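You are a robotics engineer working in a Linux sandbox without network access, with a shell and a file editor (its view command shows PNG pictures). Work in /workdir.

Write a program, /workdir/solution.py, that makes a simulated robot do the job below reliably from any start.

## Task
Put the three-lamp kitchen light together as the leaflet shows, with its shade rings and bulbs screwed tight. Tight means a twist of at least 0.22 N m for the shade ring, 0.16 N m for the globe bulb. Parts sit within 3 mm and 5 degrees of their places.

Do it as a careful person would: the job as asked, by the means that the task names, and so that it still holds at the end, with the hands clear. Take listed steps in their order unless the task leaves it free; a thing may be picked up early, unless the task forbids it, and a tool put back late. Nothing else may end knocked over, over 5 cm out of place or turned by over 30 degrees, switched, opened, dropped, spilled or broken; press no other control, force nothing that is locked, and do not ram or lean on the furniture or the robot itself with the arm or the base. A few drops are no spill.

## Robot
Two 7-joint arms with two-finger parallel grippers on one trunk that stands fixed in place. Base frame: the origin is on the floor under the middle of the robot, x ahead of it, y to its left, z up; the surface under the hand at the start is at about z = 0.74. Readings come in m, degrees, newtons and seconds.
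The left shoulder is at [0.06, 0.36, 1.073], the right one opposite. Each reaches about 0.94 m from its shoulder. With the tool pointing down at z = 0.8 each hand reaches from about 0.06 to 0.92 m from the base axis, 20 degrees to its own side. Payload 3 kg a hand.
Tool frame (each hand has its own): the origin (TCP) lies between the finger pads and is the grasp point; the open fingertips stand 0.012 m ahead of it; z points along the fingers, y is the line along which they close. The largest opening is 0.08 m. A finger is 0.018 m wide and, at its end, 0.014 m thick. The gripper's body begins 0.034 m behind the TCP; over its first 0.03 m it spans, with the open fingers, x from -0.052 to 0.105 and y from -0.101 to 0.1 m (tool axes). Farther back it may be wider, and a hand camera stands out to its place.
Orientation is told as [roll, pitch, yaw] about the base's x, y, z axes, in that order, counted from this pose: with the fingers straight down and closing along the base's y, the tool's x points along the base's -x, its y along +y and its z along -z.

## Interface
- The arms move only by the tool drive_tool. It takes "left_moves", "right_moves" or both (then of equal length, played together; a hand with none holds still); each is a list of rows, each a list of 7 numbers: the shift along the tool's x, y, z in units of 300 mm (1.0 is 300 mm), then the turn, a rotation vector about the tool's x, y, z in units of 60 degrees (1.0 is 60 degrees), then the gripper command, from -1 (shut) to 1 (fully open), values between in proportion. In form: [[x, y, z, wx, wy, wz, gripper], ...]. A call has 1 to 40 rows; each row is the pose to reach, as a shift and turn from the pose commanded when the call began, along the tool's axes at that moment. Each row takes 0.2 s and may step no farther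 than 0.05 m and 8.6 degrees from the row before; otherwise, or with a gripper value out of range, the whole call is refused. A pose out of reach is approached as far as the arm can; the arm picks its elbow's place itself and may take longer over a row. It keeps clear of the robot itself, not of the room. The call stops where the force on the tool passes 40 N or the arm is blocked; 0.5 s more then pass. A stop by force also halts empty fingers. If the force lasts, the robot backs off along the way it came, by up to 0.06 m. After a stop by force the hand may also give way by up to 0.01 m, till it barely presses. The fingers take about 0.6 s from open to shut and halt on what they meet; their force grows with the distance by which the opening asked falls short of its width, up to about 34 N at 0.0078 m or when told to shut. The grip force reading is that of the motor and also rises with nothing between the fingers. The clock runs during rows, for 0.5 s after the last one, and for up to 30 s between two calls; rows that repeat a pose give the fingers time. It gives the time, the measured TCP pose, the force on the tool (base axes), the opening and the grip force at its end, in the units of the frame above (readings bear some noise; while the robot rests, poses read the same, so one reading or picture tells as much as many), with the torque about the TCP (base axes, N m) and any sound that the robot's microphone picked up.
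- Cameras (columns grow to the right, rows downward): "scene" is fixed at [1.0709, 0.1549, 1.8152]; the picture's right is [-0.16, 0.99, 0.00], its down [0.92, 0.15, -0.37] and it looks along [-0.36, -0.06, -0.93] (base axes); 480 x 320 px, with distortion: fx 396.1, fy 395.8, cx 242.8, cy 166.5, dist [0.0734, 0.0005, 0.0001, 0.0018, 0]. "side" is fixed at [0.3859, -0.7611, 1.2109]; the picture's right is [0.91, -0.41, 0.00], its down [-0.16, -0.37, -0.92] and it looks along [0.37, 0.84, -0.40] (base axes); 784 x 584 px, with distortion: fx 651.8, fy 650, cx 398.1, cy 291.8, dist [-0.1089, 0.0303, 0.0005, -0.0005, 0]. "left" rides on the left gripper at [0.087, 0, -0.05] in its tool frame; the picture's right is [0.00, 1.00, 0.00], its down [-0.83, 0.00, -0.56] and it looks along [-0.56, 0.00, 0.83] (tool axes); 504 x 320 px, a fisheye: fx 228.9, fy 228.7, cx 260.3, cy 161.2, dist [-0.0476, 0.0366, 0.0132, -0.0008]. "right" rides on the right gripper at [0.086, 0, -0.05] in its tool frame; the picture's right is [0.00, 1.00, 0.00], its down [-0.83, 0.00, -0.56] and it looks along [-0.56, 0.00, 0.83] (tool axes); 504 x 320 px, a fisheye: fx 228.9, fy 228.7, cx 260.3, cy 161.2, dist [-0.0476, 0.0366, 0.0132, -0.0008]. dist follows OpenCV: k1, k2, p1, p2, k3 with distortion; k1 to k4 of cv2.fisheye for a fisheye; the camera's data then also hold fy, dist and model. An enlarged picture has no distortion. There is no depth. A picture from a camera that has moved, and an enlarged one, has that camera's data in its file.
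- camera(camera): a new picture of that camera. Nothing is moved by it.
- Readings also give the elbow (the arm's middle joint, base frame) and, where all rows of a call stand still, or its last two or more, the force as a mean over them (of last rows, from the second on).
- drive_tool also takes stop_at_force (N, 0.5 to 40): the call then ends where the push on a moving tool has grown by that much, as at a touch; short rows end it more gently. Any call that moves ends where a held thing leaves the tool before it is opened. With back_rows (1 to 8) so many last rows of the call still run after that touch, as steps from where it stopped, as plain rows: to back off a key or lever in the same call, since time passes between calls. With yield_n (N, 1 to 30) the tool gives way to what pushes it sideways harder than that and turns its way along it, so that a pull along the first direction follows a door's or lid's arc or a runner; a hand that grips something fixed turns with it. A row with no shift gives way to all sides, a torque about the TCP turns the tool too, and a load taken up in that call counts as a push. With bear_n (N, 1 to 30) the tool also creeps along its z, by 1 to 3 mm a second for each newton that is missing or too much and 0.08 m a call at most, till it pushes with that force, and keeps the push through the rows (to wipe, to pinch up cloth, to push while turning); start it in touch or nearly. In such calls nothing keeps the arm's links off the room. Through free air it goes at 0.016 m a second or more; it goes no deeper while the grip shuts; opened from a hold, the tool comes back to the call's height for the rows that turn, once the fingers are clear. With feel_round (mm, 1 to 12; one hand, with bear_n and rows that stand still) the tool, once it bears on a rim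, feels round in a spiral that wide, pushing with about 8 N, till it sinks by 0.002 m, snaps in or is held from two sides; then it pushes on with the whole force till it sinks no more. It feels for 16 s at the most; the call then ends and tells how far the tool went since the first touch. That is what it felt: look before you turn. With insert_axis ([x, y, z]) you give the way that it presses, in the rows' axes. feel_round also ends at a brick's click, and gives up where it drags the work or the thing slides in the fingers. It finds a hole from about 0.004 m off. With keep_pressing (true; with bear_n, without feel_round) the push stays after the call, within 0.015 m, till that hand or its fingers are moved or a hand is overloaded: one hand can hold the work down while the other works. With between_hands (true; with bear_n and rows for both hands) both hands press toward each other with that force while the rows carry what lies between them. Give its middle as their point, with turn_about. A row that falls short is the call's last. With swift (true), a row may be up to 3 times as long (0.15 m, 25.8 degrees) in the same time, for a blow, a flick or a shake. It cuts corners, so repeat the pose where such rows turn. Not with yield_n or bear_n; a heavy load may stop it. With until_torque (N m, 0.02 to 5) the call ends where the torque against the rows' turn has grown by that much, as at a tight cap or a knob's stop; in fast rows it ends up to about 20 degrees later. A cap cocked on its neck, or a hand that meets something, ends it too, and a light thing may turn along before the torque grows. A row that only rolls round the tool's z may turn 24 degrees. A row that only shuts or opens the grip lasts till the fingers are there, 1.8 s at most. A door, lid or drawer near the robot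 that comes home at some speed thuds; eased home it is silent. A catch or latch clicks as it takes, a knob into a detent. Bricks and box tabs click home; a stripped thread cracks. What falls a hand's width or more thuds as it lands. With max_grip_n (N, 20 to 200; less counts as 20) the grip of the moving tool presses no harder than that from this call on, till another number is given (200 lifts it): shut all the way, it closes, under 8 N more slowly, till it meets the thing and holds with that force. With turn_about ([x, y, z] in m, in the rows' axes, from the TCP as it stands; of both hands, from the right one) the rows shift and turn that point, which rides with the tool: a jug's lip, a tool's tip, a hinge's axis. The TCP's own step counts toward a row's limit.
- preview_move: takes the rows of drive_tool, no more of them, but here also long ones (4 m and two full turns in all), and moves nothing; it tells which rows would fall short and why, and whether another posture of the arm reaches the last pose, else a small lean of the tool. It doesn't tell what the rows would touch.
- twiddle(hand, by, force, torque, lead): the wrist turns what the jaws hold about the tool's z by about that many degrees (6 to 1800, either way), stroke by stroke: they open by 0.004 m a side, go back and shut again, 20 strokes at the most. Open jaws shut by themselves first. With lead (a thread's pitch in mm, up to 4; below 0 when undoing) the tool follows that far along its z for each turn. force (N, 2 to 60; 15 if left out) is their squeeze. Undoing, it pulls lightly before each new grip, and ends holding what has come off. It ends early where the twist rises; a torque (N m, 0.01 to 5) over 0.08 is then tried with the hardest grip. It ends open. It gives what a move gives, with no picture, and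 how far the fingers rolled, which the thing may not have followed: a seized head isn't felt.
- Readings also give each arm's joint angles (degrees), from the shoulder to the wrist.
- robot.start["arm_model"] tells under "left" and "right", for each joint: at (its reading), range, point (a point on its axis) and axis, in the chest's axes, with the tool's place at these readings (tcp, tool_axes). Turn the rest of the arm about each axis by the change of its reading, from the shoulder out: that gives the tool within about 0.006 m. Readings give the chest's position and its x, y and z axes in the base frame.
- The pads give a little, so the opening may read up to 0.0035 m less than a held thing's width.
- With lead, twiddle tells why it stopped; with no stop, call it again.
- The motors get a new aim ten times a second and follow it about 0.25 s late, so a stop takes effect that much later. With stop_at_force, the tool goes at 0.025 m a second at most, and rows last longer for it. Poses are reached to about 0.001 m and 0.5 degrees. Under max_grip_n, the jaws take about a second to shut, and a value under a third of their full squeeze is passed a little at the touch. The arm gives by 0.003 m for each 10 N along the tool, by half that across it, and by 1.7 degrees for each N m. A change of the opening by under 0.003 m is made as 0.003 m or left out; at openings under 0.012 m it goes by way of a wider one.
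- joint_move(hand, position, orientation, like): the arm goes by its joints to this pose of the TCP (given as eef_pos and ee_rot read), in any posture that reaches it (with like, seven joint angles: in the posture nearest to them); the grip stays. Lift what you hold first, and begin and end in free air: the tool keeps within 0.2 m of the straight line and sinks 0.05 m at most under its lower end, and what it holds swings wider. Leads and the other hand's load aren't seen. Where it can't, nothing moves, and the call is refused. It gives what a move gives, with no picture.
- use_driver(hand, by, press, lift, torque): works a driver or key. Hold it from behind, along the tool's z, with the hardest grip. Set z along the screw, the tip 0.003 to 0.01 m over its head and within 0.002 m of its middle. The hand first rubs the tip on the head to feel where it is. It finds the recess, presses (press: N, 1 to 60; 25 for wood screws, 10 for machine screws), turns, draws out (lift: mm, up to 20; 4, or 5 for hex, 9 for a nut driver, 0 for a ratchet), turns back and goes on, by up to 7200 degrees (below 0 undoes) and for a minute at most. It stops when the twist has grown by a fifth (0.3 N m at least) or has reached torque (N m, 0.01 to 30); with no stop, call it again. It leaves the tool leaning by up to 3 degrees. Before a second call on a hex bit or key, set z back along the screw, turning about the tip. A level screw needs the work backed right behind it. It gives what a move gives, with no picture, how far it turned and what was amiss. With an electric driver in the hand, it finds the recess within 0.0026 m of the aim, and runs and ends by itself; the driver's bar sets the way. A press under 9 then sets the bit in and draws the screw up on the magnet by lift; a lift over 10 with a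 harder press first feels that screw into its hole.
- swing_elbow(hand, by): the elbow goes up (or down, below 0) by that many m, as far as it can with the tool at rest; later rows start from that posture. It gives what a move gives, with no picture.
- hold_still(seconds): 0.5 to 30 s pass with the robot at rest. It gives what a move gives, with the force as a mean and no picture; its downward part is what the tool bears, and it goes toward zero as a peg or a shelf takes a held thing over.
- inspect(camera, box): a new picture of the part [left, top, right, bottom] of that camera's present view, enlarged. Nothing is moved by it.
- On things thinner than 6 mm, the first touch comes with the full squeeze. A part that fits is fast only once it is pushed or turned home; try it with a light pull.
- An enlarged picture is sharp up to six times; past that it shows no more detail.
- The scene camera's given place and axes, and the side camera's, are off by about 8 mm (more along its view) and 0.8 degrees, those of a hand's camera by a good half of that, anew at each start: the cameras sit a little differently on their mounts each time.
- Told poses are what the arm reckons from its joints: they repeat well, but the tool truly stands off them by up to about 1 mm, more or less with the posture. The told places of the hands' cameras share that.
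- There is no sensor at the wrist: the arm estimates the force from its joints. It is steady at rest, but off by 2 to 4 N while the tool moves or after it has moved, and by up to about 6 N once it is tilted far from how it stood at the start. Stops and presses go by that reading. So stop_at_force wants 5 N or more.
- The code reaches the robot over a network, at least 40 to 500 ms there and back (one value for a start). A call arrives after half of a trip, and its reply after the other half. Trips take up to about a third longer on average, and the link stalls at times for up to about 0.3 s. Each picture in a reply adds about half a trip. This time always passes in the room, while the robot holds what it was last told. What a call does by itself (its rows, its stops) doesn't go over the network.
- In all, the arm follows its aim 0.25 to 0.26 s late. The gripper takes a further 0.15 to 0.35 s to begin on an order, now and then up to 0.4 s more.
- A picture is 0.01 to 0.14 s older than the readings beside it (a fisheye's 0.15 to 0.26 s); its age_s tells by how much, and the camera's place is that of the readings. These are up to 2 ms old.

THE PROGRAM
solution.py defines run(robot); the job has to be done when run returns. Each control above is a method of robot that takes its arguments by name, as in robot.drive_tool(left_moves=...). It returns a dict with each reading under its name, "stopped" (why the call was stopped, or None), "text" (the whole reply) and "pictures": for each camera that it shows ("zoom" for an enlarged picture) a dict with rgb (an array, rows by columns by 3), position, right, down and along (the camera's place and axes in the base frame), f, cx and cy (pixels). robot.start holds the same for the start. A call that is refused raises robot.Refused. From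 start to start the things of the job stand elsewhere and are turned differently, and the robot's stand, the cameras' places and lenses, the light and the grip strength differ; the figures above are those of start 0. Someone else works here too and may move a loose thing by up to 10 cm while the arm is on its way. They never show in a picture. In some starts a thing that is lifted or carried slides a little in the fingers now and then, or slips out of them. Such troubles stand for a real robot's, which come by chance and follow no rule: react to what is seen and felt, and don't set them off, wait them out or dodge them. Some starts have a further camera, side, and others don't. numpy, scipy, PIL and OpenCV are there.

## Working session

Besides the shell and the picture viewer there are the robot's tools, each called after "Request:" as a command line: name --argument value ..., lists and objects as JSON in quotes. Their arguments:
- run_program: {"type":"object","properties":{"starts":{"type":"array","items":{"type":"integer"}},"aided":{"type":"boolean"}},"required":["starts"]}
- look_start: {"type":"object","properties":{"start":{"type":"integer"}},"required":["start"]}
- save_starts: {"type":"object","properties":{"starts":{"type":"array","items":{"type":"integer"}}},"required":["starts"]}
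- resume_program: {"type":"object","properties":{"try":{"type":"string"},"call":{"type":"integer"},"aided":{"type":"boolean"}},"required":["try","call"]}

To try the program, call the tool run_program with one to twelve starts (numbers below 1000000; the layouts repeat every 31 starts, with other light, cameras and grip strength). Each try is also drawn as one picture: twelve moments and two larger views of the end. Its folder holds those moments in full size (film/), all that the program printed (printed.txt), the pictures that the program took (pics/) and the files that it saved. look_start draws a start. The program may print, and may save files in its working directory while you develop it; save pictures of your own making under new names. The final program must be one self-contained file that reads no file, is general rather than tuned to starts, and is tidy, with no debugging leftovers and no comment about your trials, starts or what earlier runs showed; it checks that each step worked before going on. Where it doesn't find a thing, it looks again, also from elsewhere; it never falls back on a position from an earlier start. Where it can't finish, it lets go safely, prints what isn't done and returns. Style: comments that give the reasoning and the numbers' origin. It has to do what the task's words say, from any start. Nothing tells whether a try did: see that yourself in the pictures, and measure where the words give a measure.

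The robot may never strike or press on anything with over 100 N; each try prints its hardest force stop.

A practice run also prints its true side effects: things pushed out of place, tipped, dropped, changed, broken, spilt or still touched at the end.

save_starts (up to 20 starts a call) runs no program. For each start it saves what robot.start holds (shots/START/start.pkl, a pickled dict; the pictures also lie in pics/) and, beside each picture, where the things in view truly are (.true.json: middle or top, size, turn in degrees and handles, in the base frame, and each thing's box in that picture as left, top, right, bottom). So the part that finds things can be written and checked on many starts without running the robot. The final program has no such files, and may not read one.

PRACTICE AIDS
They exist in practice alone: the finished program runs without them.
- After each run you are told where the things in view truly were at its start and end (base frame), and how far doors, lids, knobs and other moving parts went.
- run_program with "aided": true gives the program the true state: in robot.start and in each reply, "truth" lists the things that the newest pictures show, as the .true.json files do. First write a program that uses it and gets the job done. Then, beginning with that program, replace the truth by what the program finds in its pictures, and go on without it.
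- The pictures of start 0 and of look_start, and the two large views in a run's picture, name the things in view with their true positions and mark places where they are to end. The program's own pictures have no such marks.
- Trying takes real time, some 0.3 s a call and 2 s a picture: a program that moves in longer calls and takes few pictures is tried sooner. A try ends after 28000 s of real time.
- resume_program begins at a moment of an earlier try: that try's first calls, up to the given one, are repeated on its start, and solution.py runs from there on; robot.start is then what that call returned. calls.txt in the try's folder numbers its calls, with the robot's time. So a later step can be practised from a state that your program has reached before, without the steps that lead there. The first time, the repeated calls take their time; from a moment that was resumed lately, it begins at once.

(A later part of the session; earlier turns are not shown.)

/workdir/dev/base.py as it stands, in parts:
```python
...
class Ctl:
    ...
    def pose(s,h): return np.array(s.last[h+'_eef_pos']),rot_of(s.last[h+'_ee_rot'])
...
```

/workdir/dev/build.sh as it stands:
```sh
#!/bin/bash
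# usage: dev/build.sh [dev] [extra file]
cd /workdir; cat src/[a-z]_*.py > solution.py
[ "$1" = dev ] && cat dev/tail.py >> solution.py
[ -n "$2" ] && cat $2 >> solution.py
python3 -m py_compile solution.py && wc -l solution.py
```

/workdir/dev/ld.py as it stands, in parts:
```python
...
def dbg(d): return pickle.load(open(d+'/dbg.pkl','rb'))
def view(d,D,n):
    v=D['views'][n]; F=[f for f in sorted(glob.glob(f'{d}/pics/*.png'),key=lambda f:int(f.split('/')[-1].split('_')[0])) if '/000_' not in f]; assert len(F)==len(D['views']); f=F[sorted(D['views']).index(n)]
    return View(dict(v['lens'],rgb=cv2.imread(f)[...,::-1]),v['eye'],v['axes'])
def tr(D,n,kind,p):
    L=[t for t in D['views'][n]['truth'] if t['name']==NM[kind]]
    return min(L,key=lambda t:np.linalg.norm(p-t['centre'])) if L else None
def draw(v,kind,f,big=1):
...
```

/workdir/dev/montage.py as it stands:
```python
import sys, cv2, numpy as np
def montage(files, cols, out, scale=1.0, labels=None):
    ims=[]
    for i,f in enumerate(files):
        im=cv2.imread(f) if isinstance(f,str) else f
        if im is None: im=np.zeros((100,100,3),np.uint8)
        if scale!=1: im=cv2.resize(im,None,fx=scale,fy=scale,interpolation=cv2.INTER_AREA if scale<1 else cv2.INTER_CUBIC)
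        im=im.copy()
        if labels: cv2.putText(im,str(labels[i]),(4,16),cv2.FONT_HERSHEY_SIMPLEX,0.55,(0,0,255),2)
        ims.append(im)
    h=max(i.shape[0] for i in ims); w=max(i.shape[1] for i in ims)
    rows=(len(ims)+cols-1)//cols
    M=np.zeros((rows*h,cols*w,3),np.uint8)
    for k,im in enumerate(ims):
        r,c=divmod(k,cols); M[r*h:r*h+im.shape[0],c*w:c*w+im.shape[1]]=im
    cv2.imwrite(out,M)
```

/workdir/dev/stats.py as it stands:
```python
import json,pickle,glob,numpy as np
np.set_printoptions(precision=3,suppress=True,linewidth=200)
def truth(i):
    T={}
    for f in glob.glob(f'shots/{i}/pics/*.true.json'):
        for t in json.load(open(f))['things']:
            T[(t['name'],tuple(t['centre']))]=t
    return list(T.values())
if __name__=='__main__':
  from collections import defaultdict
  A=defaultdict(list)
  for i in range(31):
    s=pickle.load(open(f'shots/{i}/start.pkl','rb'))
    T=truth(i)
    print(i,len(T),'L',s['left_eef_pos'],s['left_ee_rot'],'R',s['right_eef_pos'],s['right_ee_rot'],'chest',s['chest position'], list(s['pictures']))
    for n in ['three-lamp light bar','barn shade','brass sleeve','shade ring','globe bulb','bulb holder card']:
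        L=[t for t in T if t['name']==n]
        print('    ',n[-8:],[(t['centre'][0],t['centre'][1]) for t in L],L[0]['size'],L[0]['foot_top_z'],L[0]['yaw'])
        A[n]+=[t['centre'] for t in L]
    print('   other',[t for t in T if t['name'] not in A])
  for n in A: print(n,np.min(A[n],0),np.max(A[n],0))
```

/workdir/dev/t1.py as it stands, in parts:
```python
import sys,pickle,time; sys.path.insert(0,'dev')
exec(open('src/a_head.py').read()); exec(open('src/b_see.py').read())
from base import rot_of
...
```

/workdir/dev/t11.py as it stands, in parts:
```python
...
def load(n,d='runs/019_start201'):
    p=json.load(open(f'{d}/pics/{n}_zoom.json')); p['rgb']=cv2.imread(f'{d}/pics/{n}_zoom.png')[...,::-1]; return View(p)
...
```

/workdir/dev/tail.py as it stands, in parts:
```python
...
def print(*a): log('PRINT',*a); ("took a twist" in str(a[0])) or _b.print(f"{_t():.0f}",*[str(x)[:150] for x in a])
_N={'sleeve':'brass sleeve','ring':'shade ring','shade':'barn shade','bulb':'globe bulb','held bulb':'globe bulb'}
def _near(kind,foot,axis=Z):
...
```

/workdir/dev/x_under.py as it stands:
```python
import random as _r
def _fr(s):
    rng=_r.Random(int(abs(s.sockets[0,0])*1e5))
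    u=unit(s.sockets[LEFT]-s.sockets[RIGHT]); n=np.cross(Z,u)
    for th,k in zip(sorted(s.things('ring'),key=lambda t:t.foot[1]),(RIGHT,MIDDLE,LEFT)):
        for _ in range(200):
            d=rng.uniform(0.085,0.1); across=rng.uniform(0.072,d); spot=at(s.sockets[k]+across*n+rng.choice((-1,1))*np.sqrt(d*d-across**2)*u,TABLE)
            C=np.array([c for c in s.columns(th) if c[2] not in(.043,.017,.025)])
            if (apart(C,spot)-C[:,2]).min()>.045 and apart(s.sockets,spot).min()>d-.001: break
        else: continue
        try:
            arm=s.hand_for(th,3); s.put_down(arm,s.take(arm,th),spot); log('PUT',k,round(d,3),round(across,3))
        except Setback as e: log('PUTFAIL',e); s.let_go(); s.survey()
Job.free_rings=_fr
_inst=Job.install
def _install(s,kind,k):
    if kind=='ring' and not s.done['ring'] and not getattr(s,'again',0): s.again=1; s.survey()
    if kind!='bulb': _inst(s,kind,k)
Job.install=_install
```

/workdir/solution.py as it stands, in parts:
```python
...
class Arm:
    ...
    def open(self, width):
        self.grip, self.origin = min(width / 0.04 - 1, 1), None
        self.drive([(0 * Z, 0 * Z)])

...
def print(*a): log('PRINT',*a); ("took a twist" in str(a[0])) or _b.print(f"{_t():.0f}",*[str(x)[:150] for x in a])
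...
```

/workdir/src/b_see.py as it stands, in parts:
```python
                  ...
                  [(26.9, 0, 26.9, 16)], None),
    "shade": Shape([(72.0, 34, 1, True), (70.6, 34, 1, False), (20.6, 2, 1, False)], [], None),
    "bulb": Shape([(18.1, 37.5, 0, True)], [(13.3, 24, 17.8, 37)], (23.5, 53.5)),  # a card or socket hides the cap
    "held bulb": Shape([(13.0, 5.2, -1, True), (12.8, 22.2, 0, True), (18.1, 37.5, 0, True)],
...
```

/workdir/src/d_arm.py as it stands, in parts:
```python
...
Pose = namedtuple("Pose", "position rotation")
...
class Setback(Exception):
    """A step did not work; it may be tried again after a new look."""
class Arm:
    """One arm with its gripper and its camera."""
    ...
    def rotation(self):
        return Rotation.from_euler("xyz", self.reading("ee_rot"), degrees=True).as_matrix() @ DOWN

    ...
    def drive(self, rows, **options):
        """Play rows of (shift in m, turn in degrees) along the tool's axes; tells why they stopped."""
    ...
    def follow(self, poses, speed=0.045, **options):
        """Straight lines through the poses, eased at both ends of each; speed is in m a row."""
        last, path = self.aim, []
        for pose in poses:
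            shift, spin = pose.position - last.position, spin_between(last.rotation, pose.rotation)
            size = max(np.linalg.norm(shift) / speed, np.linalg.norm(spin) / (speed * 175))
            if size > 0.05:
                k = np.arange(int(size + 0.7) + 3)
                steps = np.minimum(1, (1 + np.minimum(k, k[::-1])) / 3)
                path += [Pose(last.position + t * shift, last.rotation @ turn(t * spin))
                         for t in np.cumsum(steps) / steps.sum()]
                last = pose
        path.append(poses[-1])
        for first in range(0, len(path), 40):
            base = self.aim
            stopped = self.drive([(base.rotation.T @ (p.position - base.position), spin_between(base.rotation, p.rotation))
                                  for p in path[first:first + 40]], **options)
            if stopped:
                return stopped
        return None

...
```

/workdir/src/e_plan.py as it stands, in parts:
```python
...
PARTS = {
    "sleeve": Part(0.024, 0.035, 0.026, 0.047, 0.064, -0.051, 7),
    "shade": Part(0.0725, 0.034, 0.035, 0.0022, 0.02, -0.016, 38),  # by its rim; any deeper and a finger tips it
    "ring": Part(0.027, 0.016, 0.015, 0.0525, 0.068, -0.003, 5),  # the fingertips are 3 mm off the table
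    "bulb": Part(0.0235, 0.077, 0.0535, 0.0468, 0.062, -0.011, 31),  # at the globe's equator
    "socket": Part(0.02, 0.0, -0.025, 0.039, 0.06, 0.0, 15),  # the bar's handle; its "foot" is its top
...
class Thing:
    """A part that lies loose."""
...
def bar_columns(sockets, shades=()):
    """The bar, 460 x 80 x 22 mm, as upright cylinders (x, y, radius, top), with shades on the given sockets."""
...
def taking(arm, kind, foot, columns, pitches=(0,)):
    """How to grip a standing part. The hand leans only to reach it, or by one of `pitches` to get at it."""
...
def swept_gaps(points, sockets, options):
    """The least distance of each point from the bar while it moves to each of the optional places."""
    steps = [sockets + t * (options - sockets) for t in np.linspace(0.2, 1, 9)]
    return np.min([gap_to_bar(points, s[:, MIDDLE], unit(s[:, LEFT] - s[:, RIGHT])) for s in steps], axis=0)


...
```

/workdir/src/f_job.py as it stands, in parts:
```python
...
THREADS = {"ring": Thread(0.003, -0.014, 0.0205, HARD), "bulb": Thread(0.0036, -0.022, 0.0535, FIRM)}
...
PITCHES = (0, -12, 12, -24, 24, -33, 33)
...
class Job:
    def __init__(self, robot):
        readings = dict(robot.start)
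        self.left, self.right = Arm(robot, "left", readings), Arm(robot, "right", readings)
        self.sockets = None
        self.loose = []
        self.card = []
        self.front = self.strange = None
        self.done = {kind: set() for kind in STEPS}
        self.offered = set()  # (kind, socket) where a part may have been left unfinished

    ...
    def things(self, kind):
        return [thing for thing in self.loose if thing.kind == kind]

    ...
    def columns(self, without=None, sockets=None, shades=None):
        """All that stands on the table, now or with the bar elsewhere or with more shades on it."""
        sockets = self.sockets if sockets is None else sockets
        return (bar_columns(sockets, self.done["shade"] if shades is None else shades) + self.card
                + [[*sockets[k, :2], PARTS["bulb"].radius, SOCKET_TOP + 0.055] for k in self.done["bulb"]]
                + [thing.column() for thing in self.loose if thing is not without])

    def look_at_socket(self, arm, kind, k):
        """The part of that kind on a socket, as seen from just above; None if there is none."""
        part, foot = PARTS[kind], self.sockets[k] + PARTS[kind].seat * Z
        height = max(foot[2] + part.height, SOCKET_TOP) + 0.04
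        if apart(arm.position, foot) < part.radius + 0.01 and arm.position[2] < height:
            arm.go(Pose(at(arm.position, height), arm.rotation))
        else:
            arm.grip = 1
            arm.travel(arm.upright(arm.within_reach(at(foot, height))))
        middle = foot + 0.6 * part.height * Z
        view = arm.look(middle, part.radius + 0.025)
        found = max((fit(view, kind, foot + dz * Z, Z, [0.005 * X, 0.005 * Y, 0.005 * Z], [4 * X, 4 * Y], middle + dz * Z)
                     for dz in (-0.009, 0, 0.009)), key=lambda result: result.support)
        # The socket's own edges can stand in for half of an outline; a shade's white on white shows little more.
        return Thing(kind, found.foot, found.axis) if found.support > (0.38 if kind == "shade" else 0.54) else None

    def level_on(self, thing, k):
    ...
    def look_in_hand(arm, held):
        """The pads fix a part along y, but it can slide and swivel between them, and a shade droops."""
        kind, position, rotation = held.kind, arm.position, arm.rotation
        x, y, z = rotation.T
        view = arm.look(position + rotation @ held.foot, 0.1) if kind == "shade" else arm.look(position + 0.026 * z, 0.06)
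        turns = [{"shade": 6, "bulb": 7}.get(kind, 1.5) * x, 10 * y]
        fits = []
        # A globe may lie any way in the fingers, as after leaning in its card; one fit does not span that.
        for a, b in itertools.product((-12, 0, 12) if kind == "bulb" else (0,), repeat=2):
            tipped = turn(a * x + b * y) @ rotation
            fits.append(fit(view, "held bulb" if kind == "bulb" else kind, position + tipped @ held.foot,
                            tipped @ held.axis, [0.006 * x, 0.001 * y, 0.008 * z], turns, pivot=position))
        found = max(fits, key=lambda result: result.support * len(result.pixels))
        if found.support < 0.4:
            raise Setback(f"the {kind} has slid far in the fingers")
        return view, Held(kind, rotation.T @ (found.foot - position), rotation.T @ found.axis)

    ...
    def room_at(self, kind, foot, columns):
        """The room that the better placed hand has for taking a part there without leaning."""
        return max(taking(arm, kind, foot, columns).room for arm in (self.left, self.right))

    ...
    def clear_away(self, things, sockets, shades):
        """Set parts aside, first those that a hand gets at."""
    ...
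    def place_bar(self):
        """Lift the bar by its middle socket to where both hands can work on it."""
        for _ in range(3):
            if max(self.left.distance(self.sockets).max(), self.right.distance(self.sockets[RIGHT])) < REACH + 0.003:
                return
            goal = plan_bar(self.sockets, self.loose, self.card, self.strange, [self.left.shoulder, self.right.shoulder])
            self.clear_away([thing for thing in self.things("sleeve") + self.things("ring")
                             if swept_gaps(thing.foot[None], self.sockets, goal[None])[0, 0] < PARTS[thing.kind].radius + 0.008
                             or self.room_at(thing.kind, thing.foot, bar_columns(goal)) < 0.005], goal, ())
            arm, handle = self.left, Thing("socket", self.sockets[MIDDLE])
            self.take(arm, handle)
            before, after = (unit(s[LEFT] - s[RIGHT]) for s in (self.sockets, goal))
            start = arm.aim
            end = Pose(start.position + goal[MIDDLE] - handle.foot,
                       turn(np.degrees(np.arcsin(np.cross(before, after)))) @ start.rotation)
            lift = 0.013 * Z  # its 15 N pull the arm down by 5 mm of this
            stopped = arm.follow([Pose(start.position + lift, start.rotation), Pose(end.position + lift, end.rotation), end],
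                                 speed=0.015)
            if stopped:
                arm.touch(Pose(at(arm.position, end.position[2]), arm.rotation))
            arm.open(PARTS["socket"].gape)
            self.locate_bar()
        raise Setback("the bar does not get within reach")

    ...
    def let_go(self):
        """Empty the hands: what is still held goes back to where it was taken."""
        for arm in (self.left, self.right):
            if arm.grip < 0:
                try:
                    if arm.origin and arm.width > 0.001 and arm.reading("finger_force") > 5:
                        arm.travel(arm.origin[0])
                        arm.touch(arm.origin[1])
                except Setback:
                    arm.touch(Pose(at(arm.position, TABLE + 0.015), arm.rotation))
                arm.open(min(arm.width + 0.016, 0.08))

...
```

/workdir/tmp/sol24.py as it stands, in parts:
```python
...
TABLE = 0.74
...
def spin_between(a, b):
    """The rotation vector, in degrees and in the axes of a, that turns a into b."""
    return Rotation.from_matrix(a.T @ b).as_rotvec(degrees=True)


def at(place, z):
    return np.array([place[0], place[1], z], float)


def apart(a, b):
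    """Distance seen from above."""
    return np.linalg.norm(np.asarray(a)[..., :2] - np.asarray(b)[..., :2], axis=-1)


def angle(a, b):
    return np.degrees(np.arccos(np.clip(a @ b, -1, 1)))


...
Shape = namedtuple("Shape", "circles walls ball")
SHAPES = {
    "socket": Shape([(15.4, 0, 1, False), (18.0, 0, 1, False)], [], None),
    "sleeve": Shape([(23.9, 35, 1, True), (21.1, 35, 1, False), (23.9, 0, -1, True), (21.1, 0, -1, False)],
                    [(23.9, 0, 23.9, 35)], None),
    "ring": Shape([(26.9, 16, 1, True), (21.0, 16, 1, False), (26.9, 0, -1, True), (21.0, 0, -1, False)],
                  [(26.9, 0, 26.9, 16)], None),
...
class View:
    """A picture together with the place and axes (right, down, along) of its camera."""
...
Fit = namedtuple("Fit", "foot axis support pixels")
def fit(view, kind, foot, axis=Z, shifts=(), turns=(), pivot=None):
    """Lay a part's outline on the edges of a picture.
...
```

```bash
cd /workdir; for s in 206 220 239; do echo == $s; awk '/PUT/{print} /> install ring/{on=1} on&&(/search ring/||/fit ring.*look_in_hand/||/max_grip_n.: 200/&&prev~/stop_at/||/PRINT Set/||/^ *[0-9.]+    ring/){print} {prev=$0}' runs/027_start$s/log.txt | sed -E 's/ J \[[^]]*\]//' | cut -c1-135; done; awk '$1+0>268 && $1+0<292' runs/027_start220/log.txt | sed -E 's/ J \[[^]]*\]//' | cut -c1-170
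```

```text
== 206
 145.5 PUT 2 0.087 0.082
 168.8 PUT 1 0.092 0.073
 189.3 PUT 0 0.088 0.084
 316.9  search ring v181 take sup 0.96 d [-1.0 0.9 0.0] ax [0.0 0.0] dT[-1.0 -0.1 0.0] tilt 0
 320.2   c183 l n1 {'max_grip_n': 200} [683.2 44.9 760.3] [0.0 -32.9 -26.8] F [-0.3 1.1 2.0] Tz 0.02 w 53.0 32.4  
 326.9  fit ring v186 look_in_hand sup 0.80 d [1.8 -0.7 -0.9] ax [0.4 0.0] dT[1.2 -0.7 -1.1] tilt 0
 399.1  search ring v219 take sup 0.94 d [-1.2 1.6 0.0] ax [0.0 0.0] dT[-1.2 -0.4 0.0] tilt 0
 403.8   c222 l n1 {'max_grip_n': 200} [750.8 311.3 759.4] [0.2 -33.1 1.5] F [-0.1 0.1 1.3] Tz 0.12 w 51.5 31.8  
 410.6  fit ring v225 look_in_hand sup 0.93 d [1.5 -0.6 -0.9] ax [0.5 0.3] dT[0.3 -0.6 -0.2] tilt 0
 484.4  search ring v262 take sup 0.93 d [-2.2 0.9 0.0] ax [0.0 0.0] dT[-1.2 -0.1 0.0] tilt 0
 487.6   c264 l n1 {'max_grip_n': 200} [739.5 226.8 759.4] [-0.1 -33.1 -22.9] F [-0.4 -0.8 1.5] Tz 0.14 w 51.5 31.4  
 494.5  fit ring v267 look_in_hand sup 0.95 d [1.6 -0.2 -0.6] ax [0.2 -0.1] dT[0.2 -0.5 -0.6] tilt 0
== 220
 165.6 PUT 2 0.095 0.072
 188.7 PUT 1 0.087 0.073
 210.3 PUT 0 0.096 0.094
 383.8  search ring v184 take sup 0.90 d [-3.1 1.6 0.0] ax [0.0 0.0] dT[0.9 0.6 0.0] tilt 0
 389.4   c187 l n1 {'max_grip_n': 200} [673.1 -52.9 760.7] [-0.3 -33.0 20.0] F [0.9 -0.8 2.9] Tz 0.09 w 53.0 29.9  
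 400.3  fit ring v192 look_in_hand sup 0.80 d [-0.7 -0.2 -0.1] ax [0.2 -0.4] dT[0.6 1.4 0.4] tilt 0
 487.4  search ring v233 take sup 0.91 d [-1.9 1.8 0.0] ax [0.0 0.0] dT[0.1 0.8 0.0] tilt 0
 493.1   c236 l n1 {'max_grip_n': 200} [723.5 355.2 760.3] [0.1 -33.0 -18.5] F [-0.5 1.2 0.9] Tz -0.07 w 53.0 30.1  
 500.9  fit ring v239 look_in_hand sup 0.81 d [-0.6 -0.6 -0.0] ax [0.2 0.3] dT[0.1 0.5 0.1] tilt 0
 573.5 PRINT Setback: no ring is to be seen that a hand can take
 588.2    ring [720 214 740] [0.00 0.00 1.00]
 594.4  search ring v280 take sup 0.90 d [-0.0 1.3 0.0] ax [0.0 0.0] dT[1.0 1.3 0.0] tilt 0
 598.3   c282 l n1 {'max_grip_n': 200} [720.2 216.0 760.0] [0.1 -33.0 -18.4] F [0.5 1.5 -0.4] Tz -0.05 w 53.0 30.2  
 606.0  fit ring v285 look_in_hand sup 0.82 d [-0.4 0.8 -0.1] ax [0.2 0.2] dT[0.0 1.0 -0.1] tilt 0
== 239
 211.2 PUT 2 0.096 0.082
 232.6 PUT 1 0.098 0.094
 256.0 PUT 0 0.091 0.088
 387.9  search ring v185 take sup 0.89 d [-1.6 0.3 0.0] ax [0.0 0.0] dT[-0.6 0.3 0.0] tilt 0
 391.8   c187 l n1 {'max_grip_n': 200} [681.0 44.5 760.5] [0.1 -32.9 -20.8] F [-1.1 1.3 1.8] Tz -0.07 w 51.5 36.3  
 399.3  fit ring v190 look_in_hand sup 0.76 d [0.0 0.4 -4.0] ax [-0.5 0.1] dT[-0.1 -0.3 0.3] tilt 1
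 483.3  search ring v225 take sup 0.90 d [0.5 1.5 0.0] ax [0.0 0.0] dT[-0.5 0.5 0.0] tilt 0
 487.3   c227 l n1 {'max_grip_n': 200} [704.4 187.2 759.8] [-0.1 -33.2 -27.0] F [-3.5 -0.6 -1.1] Tz 0.15 w 52.7 36.6  
 494.9  fit ring v230 look_in_hand sup 0.86 d [0.3 -0.7 0.1] ax [-0.1 -0.1] dT[-0.2 -0.5 -0.3] tilt 0
 594.0  search ring v273 take sup 0.89 d [2.2 2.2 0.0] ax [0.0 0.0] dT[0.2 0.2 0.0] tilt 0
 598.0   c275 l n1 {'max_grip_n': 200} [741.1 296.7 760.1] [-0.1 -32.9 0.3] F [-2.5 -0.8 -1.1] Tz 0.06 w 52.5 36.5  
 605.6  fit ring v278 look_in_hand sup 0.97 d [0.3 0.2 0.1] ax [-0.0 0.2] dT[0.3 -0.0 -0.1] tilt 0
 272.0   c131 l n4  [468.7 499.4 1049.3] [0.1 0.0 -73.0] F [1.4 0.2 -1.1] Tz 0.01 w 20.2 0.1  
 273.7   c132 l n14  [580.4 457.2 810.2] [0.1 -0.1 -79.3] F [-0.8 1.3 0.2] Tz 0.1 w 20.2 0.1  
 277.3  search shade v133 take sup 0.70 d [1.2 1.0 0.0] ax [0.0 0.0] dT[0.2 1.0 0.0] tilt 0
 277.3   c134 l n5 {'stop_at_force': 7} [582.2 457.6 775.0] [0.1 -0.1 -79.3] F [-0.1 0.1 1.0] Tz 0.09 w 20.2 0.1  
 280.4   c135 l n1 {'max_grip_n': 200} [582.2 457.7 775.1] [0.1 -0.1 -79.2] F [-0.3 0.6 1.0] Tz 0.08 w 3.6 29.8  
 281.9 > put_on left shade[-0 72 35] 1
 281.9   c136 l n19  [693.9 105.1 939.0] [-0.1 0.0 -105.4] F [0.4 0.9 -0.6] Tz -0.15 w 3.6 30.4  
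 286.6  fit shade v137 look_in_hand sup 0.40 d [-2.2 -1.2 0.3] ax [2.5 0.7] dT[1.0 0.8 1.1] tilt 1
 286.6 PRINT Setback: the shade has slid far in the fingers
 286.6 > let_go
 286.6   c138 l n18  [582.5 457.8 799.5] [0.0 0.0 -79.5] F [0.5 -0.2 -0.5] Tz 0.05 w 3.6 29.8  
 291.6   c139 l n5 {'stop_at_force': 7} [582.2 457.8 775.4] [0.1 -0.1 -79.5] F [0.0 0.3 0.6] Tz 0.06 w 3.6 29.6  
```

```bash
cd /workdir && cat > dev/t22.py <<'E'
import pickle,glob,collections,numpy as np,sys
exec(open('solution.py').read().split('# ======== DEV')[0])
S=collections.defaultdict(list)
for d in sorted(sum((glob.glob(p) for p in sys.argv[1:]),[])):
    D=pickle.load(open(d+'/dbg.pkl','rb')); best={}
    for tag,n,kind,a,k,r,who in D['fits']:
        key=(n,kind,who); 
        if who=='<listcomp>' or who=='locate_bar': S[(kind,who)].append(r[2]); continue
        best[key]=max(best.get(key,0),r[2])
    for (n,kind,who),s in best.items(): S[(kind,who)].append(s)
for k,v in sorted(S.items()): v=np.sort(v); print(k,len(v),np.round(v[:7],2),'med',round(np.median(v),2))
E
python3 dev/t22.py 'runs/024*' 'runs/027*'
```

```text
('bulb', '<genexpr>') 33 [0.64 0.75 0.79 0.83 0.83 0.88 0.88] med 0.94
('bulb', 'take') 35 [0.75 0.76 0.77 0.79 0.8  0.8  0.8 ] med 0.93
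('held bulb', 'look_in_hand') 35 [0.71 0.73 0.73 0.75 0.75 0.75 0.75] med 0.78
('ring', '<genexpr>') 44 [0.74 0.75 0.75 0.75 0.76 0.77 0.78] med 0.8
('ring', 'look_in_hand') 65 [0.75 0.75 0.76 0.76 0.78 0.78 0.78] med 0.85
('ring', 'take') 67 [0.04 0.77 0.79 0.79 0.8  0.8  0.8 ] med 0.85
('shade', '<genexpr>') 45 [0.4  0.44 0.45 0.46 0.47 0.47 0.49] med 0.53
('shade', 'look_in_hand') 46 [0.4  0.44 0.44 0.45 0.47 0.49 0.49] med 0.57
('shade', 'take') 47 [0.55 0.55 0.56 0.56 0.56 0.57 0.57] med 0.64
('sleeve', '<genexpr>') 45 [0.54 0.59 0.59 0.59 0.6  0.62 0.62] med 0.7
('sleeve', 'look_in_hand') 46 [0.87 0.88 0.88 0.88 0.88 0.88 0.89] med 0.91
('sleeve', 'take') 50 [0.09 0.11 0.85 0.87 0.88 0.89 0.89] med 0.94
('socket', 'calibrate') 210 [0.7  0.72 0.77 0.77 0.79 0.8  0.81] med 0.92
('socket', 'locate_bar') 102 [0.58 0.72 0.74 0.75 0.76 0.77 0.78] med 0.92
('socket', 'put_on') 179 [0. 0. 0. 0. 0. 0. 0.] med 0.8
('socket', 'take') 15 [0.86 0.89 0.9  0.9  0.9  0.91 0.91] med 0.92
```

```bash
cd /workdir && cat > dev/t23.py <<'E'
exec(open('dev/ld.py').read())
C=[]
for d in sorted(glob.glob('runs/024*')+glob.glob('runs/027*')):
    D=dbg(d); best={}
    for tag,n,kind,a,k,r,who in D['fits']:
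        if kind in('sleeve','shade') and who in('<genexpr>','look_in_hand','take'):
            if r[2]>best.get((n,kind,who),(0,))[0]: best[(n,kind,who)]=(r[2],Fit(*r),a,k)
    for (n,kind,who),(s,f,a,k) in best.items():
        V=view(d,D,n); C.append((kind,who,s,d,n,V.lens,V.eye,V.axes,tuple(f),a,k,tr(D,n,kind,f.foot)))
pickle.dump(C,open('tmp/cases.pkl','wb'))
ims=[]
for kind,who in (('sleeve','<genexpr>'),('shade','<genexpr>'),('shade','look_in_hand')):
    for c in sorted([c for c in C if c[:2]==(kind,who)],key=lambda c:c[2])[:2]:
        im=draw(View(*c[5:8]),kind,Fit(*c[8])); ims.append(cv2.resize(im,(420,420),interpolation=cv2.INTER_AREA)); print(c[:5],im.shape)
cv2.imwrite('tmp/m.png',np.vstack([np.hstack(ims[0::2]),np.hstack(ims[1::2])]))
E
python3 dev/t23.py
```

```text
('sleeve', '<genexpr>', np.float64(0.5434782608695652), 'runs/024_start245', 83) (504, 504, 3)
('sleeve', '<genexpr>', np.float64(0.5869565217391305), 'runs/024_start217', 49) (504, 504, 3)
('shade', '<genexpr>', np.float64(0.4027777777777778), 'runs/024_start245', 158) (504, 504, 3)
('shade', '<genexpr>', np.float64(0.4444444444444444), 'runs/024_start243', 125) (504, 504, 3)
('shade', 'look_in_hand', np.float64(0.3958333333333333), 'runs/027_start220', 137) (504, 504, 3)
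('shade', 'look_in_hand', np.float64(0.4375), 'runs/024_start245', 140) (504, 504, 3)
```

View /workdir/tmp/m.png

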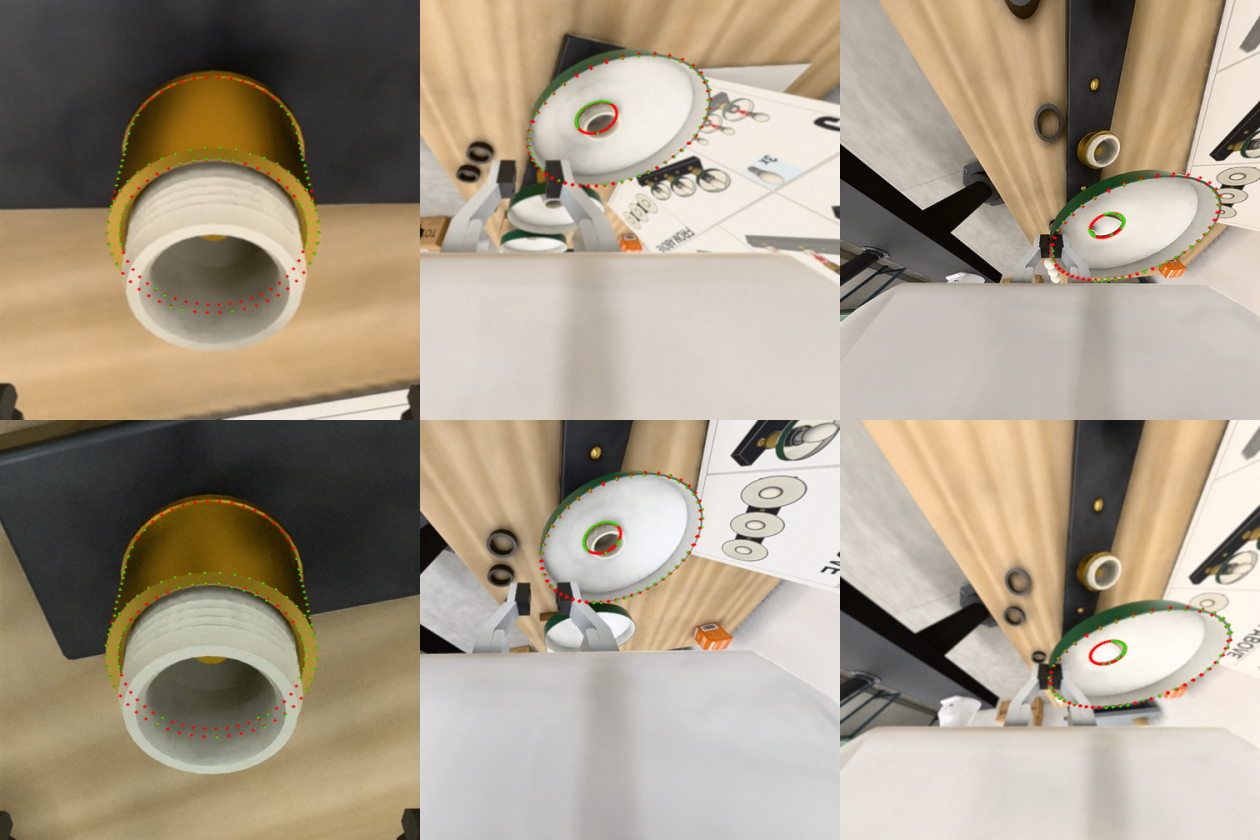

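```bash
cd /workdir && cat > dev/t24.py <<'E'
exec(open('dev/ld.py').read())
C=[c for c in pickle.load(open('tmp/cases.pkl','rb')) if c[0]=='shade']
V={'old':[(72.0,34,1,True),(70.6,34,1,False),(20.6,2,1,False)],
 'a':[(72.0,34,1,True),(72.0,18,-1,True),(20.6,2,1,False)],
 'b':[(71.6,34,1,True),(72.0,18,-1,True),(20.6,2,1,False)],
 'c':[(72.0,34,1,True),(72.0,19,-1,True),(20.6,2,1,False)],
 'd':[(72.0,34,1,True),(72.0,17,-1,True),(20.6,2,1,False)],
 'e':[(72.0,34,1,True),(70.6,34,1,False),(72.0,18,-1,True),(20.6,2,1,False)]}
def one(name):
    SHAPES['shade']=Shape(V[name],[],None); out=[]
    for who in ('take','look_in_hand','<genexpr>'):
        S=[];E=[];N=[];T=[]
        for c in C:
            if c[1]!=who: continue
            v=View(*c[5:8]); F=search if who=='take' else fit; a=list(c[9]); f=F(v,'shade',*a,**c[10])
            if apart(f.foot,c[11]['centre'])>.01: continue
            S.append(f.support); E.append((f.foot+.017*f.axis-c[11]['centre'])*1e3); T.append(abs(angle(f.axis,Z)-c[11]['tilt']))
            for d in ([.03,0,0],[0,-.03,0],[-.02,.02,0]):
                b=[a[0]+np.array(d)*(1.5 if who=='take' else 1)]+a[1:]; N.append(F(v,'shade',*b,**c[10]).support)
        E=np.array(E); out.append(f"{name} {who[:6]} n{len(S)} sup {min(S):.2f}/{np.median(S):.2f} neg {max(N):.2f} err mean {E.mean(0)} sd {E.std(0)} max {np.abs(E).max(0)} tilt {np.mean(T):.1f}/{max(T):.1f}")
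    return '\n'.join(out)
from multiprocessing import Pool
for l in Pool(3).map(one,V): print(l)
E
OMP_NUM_THREADS=1 python3 dev/t24.py
```

```text
old take n47 sup 0.55/0.64 neg 0.21 err mean [-0.1  0.2  0. ] sd [0.5 0.7 0. ] max [1.  1.8 0. ] tilt 0.0/0.0
old look_i n46 sup 0.40/0.57 neg 0.39 err mean [ 0.7  0.1 -0.1] sd [0.5 0.6 0.4] max [2.1 1.7 1.1] tilt 0.6/1.8
old <genex n45 sup 0.40/0.53 neg 0.37 err mean [-0.1  0.2  0.2] sd [0.5 0.8 0.5] max [1.1 1.8 1.4] tilt 0.7/1.4
a take n47 sup 0.57/0.65 neg 0.22 err mean [0.2 0.  0. ] sd [0.5 0.7 0. ] max [1.3 2.  0. ] tilt 0.0/0.0
a look_i n46 sup 0.45/0.71 neg 0.41 err mean [ 0.7 -0.  -0.5] sd [0.5 1.1 0.5] max [1.9 3.  1.8] tilt 0.4/1.5
a <genex n45 sup 0.41/0.59 neg 0.34 err mean [ 0.1 -0.1 -0.6] sd [0.5 0.8 1. ] max [1.7 1.8 4.8] tilt 0.8/4.3
b take n47 sup 0.61/0.69 neg 0.21 err mean [0.1 0.1 0. ] sd [0.4 0.7 0. ] max [1.1 1.8 0. ] tilt 0.0/0.0
b look_i n46 sup 0.47/0.70 neg 0.41 err mean [ 0.7 -0.1 -0.5] sd [0.5 0.9 0.4] max [1.9 2.6 1.3] tilt 0.5/1.8
b <genex n45 sup 0.49/0.63 neg 0.36 err mean [ 0.   0.  -0.5] sd [0.4 0.7 0.5] max [0.9 1.3 1.7] tilt 0.5/1.0
c take n47 sup 0.55/0.65 neg 0.22 err mean [0.2 0.  0. ] sd [0.5 0.7 0. ] max [1.3 1.9 0. ] tilt 0.0/0.0
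c look_i n46 sup 0.45/0.72 neg 0.42 err mean [ 0.7  0.  -0.4] sd [0.5 0.9 0.4] max [1.9 2.9 1.3] tilt 0.5/1.4
c <genex n45 sup 0.38/0.59 neg 0.33 err mean [ 0.  -0.  -0.5] sd [0.5 0.8 1. ] max [1.6 1.9 4.7] tilt 0.9/4.4
d take n47 sup 0.51/0.65 neg 0.22 err mean [0.2 0.  0. ] sd [0.5 0.7 0. ] max [1.3 2.  0. ] tilt 0.0/0.0
d look_i n46 sup 0.45/0.68 neg 0.44 err mean [ 0.9 -0.1 -0.6] sd [0.5 1.2 0.5] max [2.1 3.2 1.8] tilt 0.4/1.4
d <genex n45 sup 0.40/0.59 neg 0.34 err mean [ 0.2 -0.1 -0.7] sd [0.5 0.9 1.1] max [1.7 1.8 4.9] tilt 0.7/4.1
e take n47 sup 0.49/0.60 neg 0.18 err mean [-0.1  0.2  0. ] sd [0.5 0.7 0. ] max [1.  1.7 0. ] tilt 0.0/0.0
e look_i n46 sup 0.39/0.57 neg 0.39 err mean [ 0.8  0.1 -0.2] sd [0.5 0.8 0.4] max [2.3 2.7 1.1] tilt 0.6/1.7
e <genex n45 sup 0.42/0.52 neg 0.34 err mean [0.1 0.2 0.1] sd [0.5 0.6 0.5] max [1.1 1.4 1.9] tilt 0.7/1.5
```

```bash
cd /workdir && cat > dev/t25.py <<'E'
exec(open('dev/ld.py').read())
C=[c for c in pickle.load(open('tmp/cases.pkl','rb')) if c[:2]==('sleeve','<genexpr>')]
P=[(View(*c[5:8]),at(c[9][0],.794),c[11]) for c in C]; N=[]
for d in sorted(glob.glob('runs/024*')):
    D=dbg(d)
    for tag,n,kind,a,k,r,who in D['fits']:
        if who=='calibrate' and D['views'][n]['side']=='left' and D['views'][n]['pos'][2]<.9 and apart(D['views'][n]['pos'],r[0])<.02: N.append((view(d,D,n),at(r[0],.794),None))
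V={'old':SHAPES['sleeve'],'a':Shape([(23.9,35,0,True),(21.1,35,0,True)],[(23.9,0,23.9,35)],None),
 'b':Shape([(23.9,35,0,True)],[(23.9,0,23.9,35)],None),'c':Shape([(23.9,35,0,True),(20.6,35,0,True)],[(23.9,0,23.9,35)],None)}
def look(v,foot):
    m=foot+.021*Z
    return max((fit(v,'sleeve',foot+dz*Z,Z,[.005*X,.005*Y,.005*Z],[4*X,4*Y],m+dz*Z) for dz in(-.009,0,.009)),key=lambda r:r.support)
def one(name):
    SHAPES['sleeve']=V[name]; F=[look(v,f) for v,f,t in P]; G=[look(v,f) for v,f,t in N]
    E=np.array([(f.foot+.0175*f.axis-p[2]['centre'])*1e3 for f,p in zip(F,P)])
    return f"{name} pos {np.sort([f.support for f in F])[:4]*100} neg({len(G)}) {np.sort([f.support for f in G])[-4:]*100} err {E.mean(0)} max {np.abs(E).max(0)}"
from multiprocessing import Pool
for l in Pool(3).map(one,V): print(l)
E
OMP_NUM_THREADS=1 python3 dev/t25.py
```

```text
old pos [54.3 58.7 58.7 59.4] neg(24) [35.5 35.5 37.7 40.6] err [-0.3  0.1  0.4] max [1.2 1.3 2.1]
a pos [79.  80.6 80.6 82.3] neg(24) [48.4 50.  50.  55. ] err [-0.3  0.   0.7] max [1.2 1.4 2.5]
b pos [92.9 92.9 92.9 95.2] neg(24) [60.  62.5 62.5 62.5] err [-0.2  0.  -0.7] max [1.2 1.4 2.1]
c pos [75.8 77.4 79.  79. ] neg(24) [48.4 50.  54.8 56.5] err [-0.2  0.   0.7] max [1.3 1.4 4. ]
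```

```bash
cd /workdir && python3 - <<'E'
def sub(p,a,b):
    s=open(p).read(); assert s.count(a)==1,(p,a,s.count(a)); open(p,'w').write(s.replace(a,b))
sub('src/b_see.py','''    "shade": Shape([(72.0, 34, 1, True), (70.6, 34, 1, False), (20.6, 2, 1, False)], [], None),
''','''    "shade": Shape([(71.6, 34, 1, True), (72.0, 18, -1, True), (20.6, 2, 1, False)], [], None),
    "held shade": Shape([(72.0, 34, 1, True), (70.6, 34, 1, False), (20.6, 2, 1, False)], [], None),
''')
sub('src/f_job.py','''        # The socket's own edges can stand in for half of an outline; a shade's white on white shows little more.
        return Thing(kind, found.foot, found.axis) if found.support > (0.38 if kind == "shade" else 0.54) else None
''','''        # A bare socket's edges can stand in for half of a ring's outline, and it hides a third of a sleeve's.
        return Thing(kind, found.foot, found.axis) if found.support > (0.54 if kind in THREADS else 0.45) else None
''')
sub('src/f_job.py','''        fits = []
''','''        shape, fits = f"held {kind}" if kind in ("shade", "bulb") else kind, []
''')
sub('src/f_job.py','''            fits.append(fit(view, "held bulb" if kind == "bulb" else kind, position + tipped @ held.foot,
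                            tipped @ held.axis, [0.006 * x, 0.001 * y, 0.008 * z], turns, pivot=position))
''','''            fits.append(fit(view, shape, position + tipped @ held.foot, tipped @ held.axis,
                            [0.006 * x, 0.001 * y, 0.008 * z], turns, pivot=position))
''')
sub('src/f_job.py','if found.support < 0.4:\n            raise Setback(f"the {kind} has slid','if found.support < 0.33:  # a white shade shows little more than that\n            raise Setback(f"the {kind} has slid')
sub('dev/tail.py',"'held bulb':'globe bulb'}","'held bulb':'globe bulb','held shade':'barn shade'}")
E
dev/build.sh; cat dev/x_slip.py; for d in runs/014_*; do [ -f $d/log.txt ] && grep -h "SLIP\|LAND" $d/log.txt | cut -c1-200; done | head -20
```

```text
1177 solution.py

def _assemble(s):
    T=lambda kind:[t for t in _S['truth'] if t['name']==_N[kind]]
    def refresh(arm):
        arm.robot.camera(camera='scene')
    refresh(s.left)
    s.sockets=None
    L=[t for t in _S['truth'] if t['name'].startswith('three')][0]; a=np.radians(L['yaw']); d=np.array([np.cos(a),np.sin(a)]); d*=np.sign(d[1])
    s.sockets=sockets_of(np.array(L['centre']),d)
    s.left.park()
    plan=['bulb']*14+['ring']*4+['sleeve']*6
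    for n,kind in enumerate(plan):
        part=PARTS[kind]
        arm=s.right if kind=='bulb' else s.left
        if n==14: s.right.park()
        ok=[t for t in T(kind) if t['tilt']<4 and t['foot_top_z'][0]<0.746 and arm.distance(t['centre'])<0.79]
        if not ok: continue
        t=ok[n%len(ok)]; foot=at(t['centre'],BULB_IN_CARD if kind=='bulb' else TABLE)
        cols=bar_columns(s.sockets)+[[*u['centre'][:2],PARTS[k].radius,u['foot_top_z'][1]] for k in _N for u in T(k) if u is not t]
        try:
            pose=s.hand_pose(arm,kind,foot,cols)
            arm.grip=part.gape/0.04-1
            arm.travel(Pose(pose.position+0.05*Z,pose.rotation))
            refresh(arm)
            if min(apart(u['centre'],foot) for u in T(kind))>0.002: print('moved',kind); continue
            arm.go(pose); arm.shut(GENTLE if kind=='bulb' else HARD); s.check_hold(arm,kind)
            arm.travel(Pose(at(pose.position+0.15*Y*(1 if kind=='bulb' else -1),TRAVEL),pose.rotation))
            s.check_hold(arm,kind)
            arm.travel(Pose(pose.position+0.03*Z,pose.rotation))
            refresh(arm)
            u=min(T(kind),key=lambda u:apart(u['centre'],foot)); off=np.array(u['centre'])-(foot+(0.03+part.height/2)*Z)
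            log('CARRIED',kind,_f(off,1e3),u['tilt'])
            pose=Pose(pose.position-off,pose.rotation)
            arm.go(Pose(pose.position+0.025*Z,pose.rotation),within=0.001); arm.touch(pose); arm.open(part.gape)
            arm.go(Pose(pose.position+0.05*Z,pose.rotation)); refresh(arm)
        except Setback as e:
            z=arm.position; arm.open(0.07); arm.robot.hold_still(seconds=2); arm.go(Pose(at(z,0.98),arm.rotation)); arm.robot.camera(camera=arm.side); refresh(arm)
            print('n',n,kind,str(e)[20:70],'at',_f(z-foot,1e3,0))
            print('   ',[(_f(np.array(u['centre'])-at(foot,TABLE),1e3,0),u['tilt']) for u in T(kind) if kind=='bulb' or u['tilt']>3 or apart(u['centre'],foot)<0.06])
Job.assemble=_assemble
```

```bash
cd /workdir && for d in runs/014_*; do grep -A1 " bulb " $d/printed.txt | cut -c1-220; done; for d in 013_start6 017_start16 017_start29; do echo $d; grep -A22 "left the tool" runs/$d/log.txt | grep "bulb" | cut -c1-130| head -6; done
```

```text
45 n 1 bulb opped: stopped in row 4 (right hand): the held thi at [-0 -1 154]
45     [('[10 64 43]', 0), ('[1 -1 43]', 0), ('[-9 -65 43]', 0)]
241 n 11 bulb opped: stopped in row 5 (right hand): the held thi at [-0 -1 162]
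241     [('[10 130 43]', 0), ('[4 65 43]', 0), ('[0 -1 43]', 0)]
254 n 12 bulb opped: stopped in row 5 (right hand): the held thi at [0 -0 180]
254     [('[-1 -1 43]', 0), ('[-6 -65 43]', 0), ('[-10 -131 43]', 0)]
191 n 8 bulb opped: stopped in row 5 (right hand): the held thi at [-0 0 168]
191     [('[44 123 43]', 0), ('[23 61 43]', 0), ('[-4 7 43]', 18)]
192 n 9 bulb o room at the bulb at [-23 -61 236]
192     [('[21 62 43]', 0), ('[0 0 43]', 0), ('[-27 -54 43]', 18)]
223 n 11 bulb o room at the bulb at [22 62 103]
223     [('[22 62 43]', 0), ('[0 0 43]', 0), ('[-27 -54 43]', 18)]
249 n 13 bulb o room at the bulb at [22 62 104]
249     [('[22 63 43]', 0), ('[0 0 43]', 0), ('[-27 -54 43]', 18)]
38 n 1 bulb opped: stopped in row 6 (right hand): the held thi at [0 0 184]
38     [('[21 62 43]', 0), ('[0 -1 43]', 0), ('[-21 -61 43]', 0)]
013_start6
 526.2    bulb [680 -190 744] [0.00 0.00 1.00]
 526.2    bulb [658 -252 744] [0.00 0.00 1.00]
 526.2    bulb [634 -314 744] [0.00 0.00 1.00]
 526.2 > install bulb 0
 526.2 > take right bulb[634 -314 744]
 535.1  search bulb v292 take sup 0.69 d [0.0 3.1 0.0] ax [0.0 0.0] dT[0.0 0.1 -0.5] tilt 0
017_start16
 813.4    bulb [684 -294 744] [0.00 0.00 1.00]
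 813.4 > install bulb 2
 813.4 > take right bulb[684 -294 744]
 822.8  search bulb v417 take sup 0.69 d [-2.1 1.6 0.0] ax [0.0 0.0] dT[-0.1 -0.4 -0.5] tilt 0
 827.9 > put_on right bulb[-0 0 54] 2
 831.8  fit bulb v421 look_in_hand sup 0.71 d [10.6 -4.6 1.4] ax [-16.7 -11.1] dT[4.6 2.5 1.2] tilt 0
017_start29
 502.6    bulb [618 -176 744] [0.00 0.00 1.00]
 502.6    bulb [650 -234 744] [0.00 0.00 1.00]
 502.6    bulb [680 -292 744] [0.00 0.00 1.00]
 502.6 > install bulb 0
 502.6 > take left bulb[618 -176 744]
 506.9  search bulb v269 take sup 0.66 d [0.2 1.6 0.0] ax [0.0 0.0] dT[-0.8 0.6 -0.5] tilt 0
```

```bash
cd /workdir && awk 'length>120{print FILENAME":"FNR": "$0}' src/*.py; python3 -m pyflakes solution.py 2>&1 | head; python3 - <<'E'
import ast,re,collections
s=open('/workdir/solution.py').read(); t=ast.parse(s)
names=set()
for n in ast.walk(t):
    if isinstance(n,(ast.FunctionDef,ast.ClassDef)): names.add(n.name)
    if isinstance(n,ast.Name) and isinstance(n.ctx,ast.Store): names.add(n.id)
    if isinstance(n,ast.Attribute) and isinstance(n.ctx,ast.Store): names.add(n.attr)
    if isinstance(n,ast.alias): names.add(n.asname or n.name)
print([n for n in names if len(re.findall(r'\b'+n+r'\b',s))<2])
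E
OMP_NUM_THREADS=1 python3 dev/t6.py | cut -c1-150 | awk '{print}' | sed -n '1,31p' | awk '{n+=gsub(/aside/,"aside")} /FAIL/{print} {t=$2+0; if(t>m)m=t} END{print "asides",n,"max time",m}'
```

```text
src/d_arm.py:129:             stopped = self.drive([(base.rotation.T @ (p.position - base.position), spin_between(base.rotation, p.rotation))
src/e_plan.py:48:     columns += [[*(middle + s * along + t * across), 0.017, TABLE + 0.022] for s in (-0.218, 0.218) for t in (-0.028, 0.028)]
src/f_job.py:116:         found = max((fit(view, kind, foot + dz * Z, Z, [0.005 * X, 0.005 * Y, 0.005 * Z], [4 * X, 4 * Y], middle + dz * Z)
src/f_job.py:174:         view = arm.look(position + rotation @ held.foot, 0.1) if kind == "shade" else arm.look(position + 0.026 * z, 0.06)
src/f_job.py:318:         costs = [taking(arm, thing.kind, thing.foot, self.columns(thing), PITCHES).cost for arm in (self.left, self.right)]
src/f_job.py:337:             goal = plan_bar(self.sockets, self.loose, self.card, self.strange, [self.left.shoulder, self.right.shoulder])
src/f_job.py:339:                              if swept_gaps(thing.foot[None], self.sockets, goal[None])[0, 0] < PARTS[thing.kind].radius + 0.008
src/f_job.py:348:             stopped = arm.follow([Pose(start.position + lift, start.rotation), Pose(end.position + lift, end.rotation), end],
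python3.13: No module named pyflakes
['run']
asides 38 max time 13
```

```bash
cd /workdir && python3 - <<'E'
def sub(p,a,b):
    s=open(p).read(); assert s.count(a)==1,(p,a,s.count(a)); open(p,'w').write(s.replace(a,b))
sub('src/d_arm.py','''            base = self.aim
            stopped = self.drive([(base.rotation.T @ (p.position - base.position), spin_between(base.rotation, p.rotation))
''','''            place, axes = self.aim
            stopped = self.drive([(axes.T @ (p.position - place), spin_between(axes, p.rotation))
''')
sub('src/e_plan.py','''    columns += [[*(middle + s * along + t * across), 0.017, TABLE + 0.022] for s in (-0.218, 0.218) for t in (-0.028, 0.028)]
''','''    columns += [[*(middle + s * along + t * across), 0.017, TABLE + 0.022]  # its corners
                for s in (-0.218, 0.218) for t in (-0.028, 0.028)]
''')
sub('src/f_job.py','''        found = max((fit(view, kind, foot + dz * Z, Z, [0.005 * X, 0.005 * Y, 0.005 * Z], [4 * X, 4 * Y], middle + dz * Z)
''','''        found = max((fit(view, kind, foot + dz * Z, Z, 0.005 * np.eye(3), [4 * X, 4 * Y], middle + dz * Z)
''')
sub('src/f_job.py','''        view = arm.look(position + rotation @ held.foot, 0.1) if kind == "shade" else arm.look(position + 0.026 * z, 0.06)
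''','''        middle, radius = (rotation @ held.foot, 0.1) if kind == "shade" else (0.026 * z, 0.06)
        view = arm.look(position + middle, radius)
''')
sub('src/f_job.py','''        costs = [taking(arm, thing.kind, thing.foot, self.columns(thing), PITCHES).cost for arm in (self.left, self.right)]
''','''        costs = [taking(arm, thing.kind, thing.foot, self.columns(thing), PITCHES).cost for arm in self.arms]
''')
sub('src/f_job.py','''        self.left, self.right = Arm(robot, "left", readings), Arm(robot, "right", readings)
''','''        self.arms = self.left, self.right = Arm(robot, "left", readings), Arm(robot, "right", readings)
''')
sub('src/f_job.py','''.room for arm in (self.left, self.right))''','''.room for arm in self.arms)''')
sub('src/f_job.py','''        for arm in (self.left, self.right):
            if arm.grip''','''        for arm in self.arms:
            if arm.grip''')
sub('src/f_job.py','''self.strange, [self.left.shoulder, self.right.shoulder])''','''self.strange, [arm.shoulder for arm in self.arms])''')
sub('src/f_job.py','''            self.clear_away([thing for thing in self.things("sleeve") + self.things("ring")
                             if swept_gaps(thing.foot[None], self.sockets, goal[None])[0, 0] < PARTS[thing.kind].radius + 0.008
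                             or self.room_at(thing.kind, thing.foot, bar_columns(goal)) < 0.005], goal, ())
''','''            in_the_way = [
                thing for thing in self.things("sleeve") + self.things("ring")
                if swept_gaps(thing.foot[None], self.sockets, goal[None])[0, 0] < PARTS[thing.kind].radius + 0.008
                or self.room_at(thing.kind, thing.foot, bar_columns(goal)) < 0.005]
            self.clear_away(in_the_way, goal, ())
''')
sub('src/f_job.py','''            stopped = arm.follow([Pose(start.position + lift, start.rotation), Pose(end.position + lift, end.rotation), end],
                                 speed=0.015)
            if stopped:
''','''            lifted = [Pose(pose.position + lift, pose.rotation) for pose in (start, end)]
            if arm.follow([*lifted, end], speed=0.015):
''')
E
dev/build.sh; awk 'length>120{print FILENAME":"FNR": "$0}' src/*.py; rm -rf old/src_028; cp -r src old/src_028; python3 -c "print([(n,n%31) for n in range(300,312)])"
```

```text
1180 solution.py
[(300, 21), (301, 22), (302, 23), (303, 24), (304, 25), (305, 26), (306, 27), (307, 28), (308, 29), (309, 30), (310, 0), (311, 1)]
```

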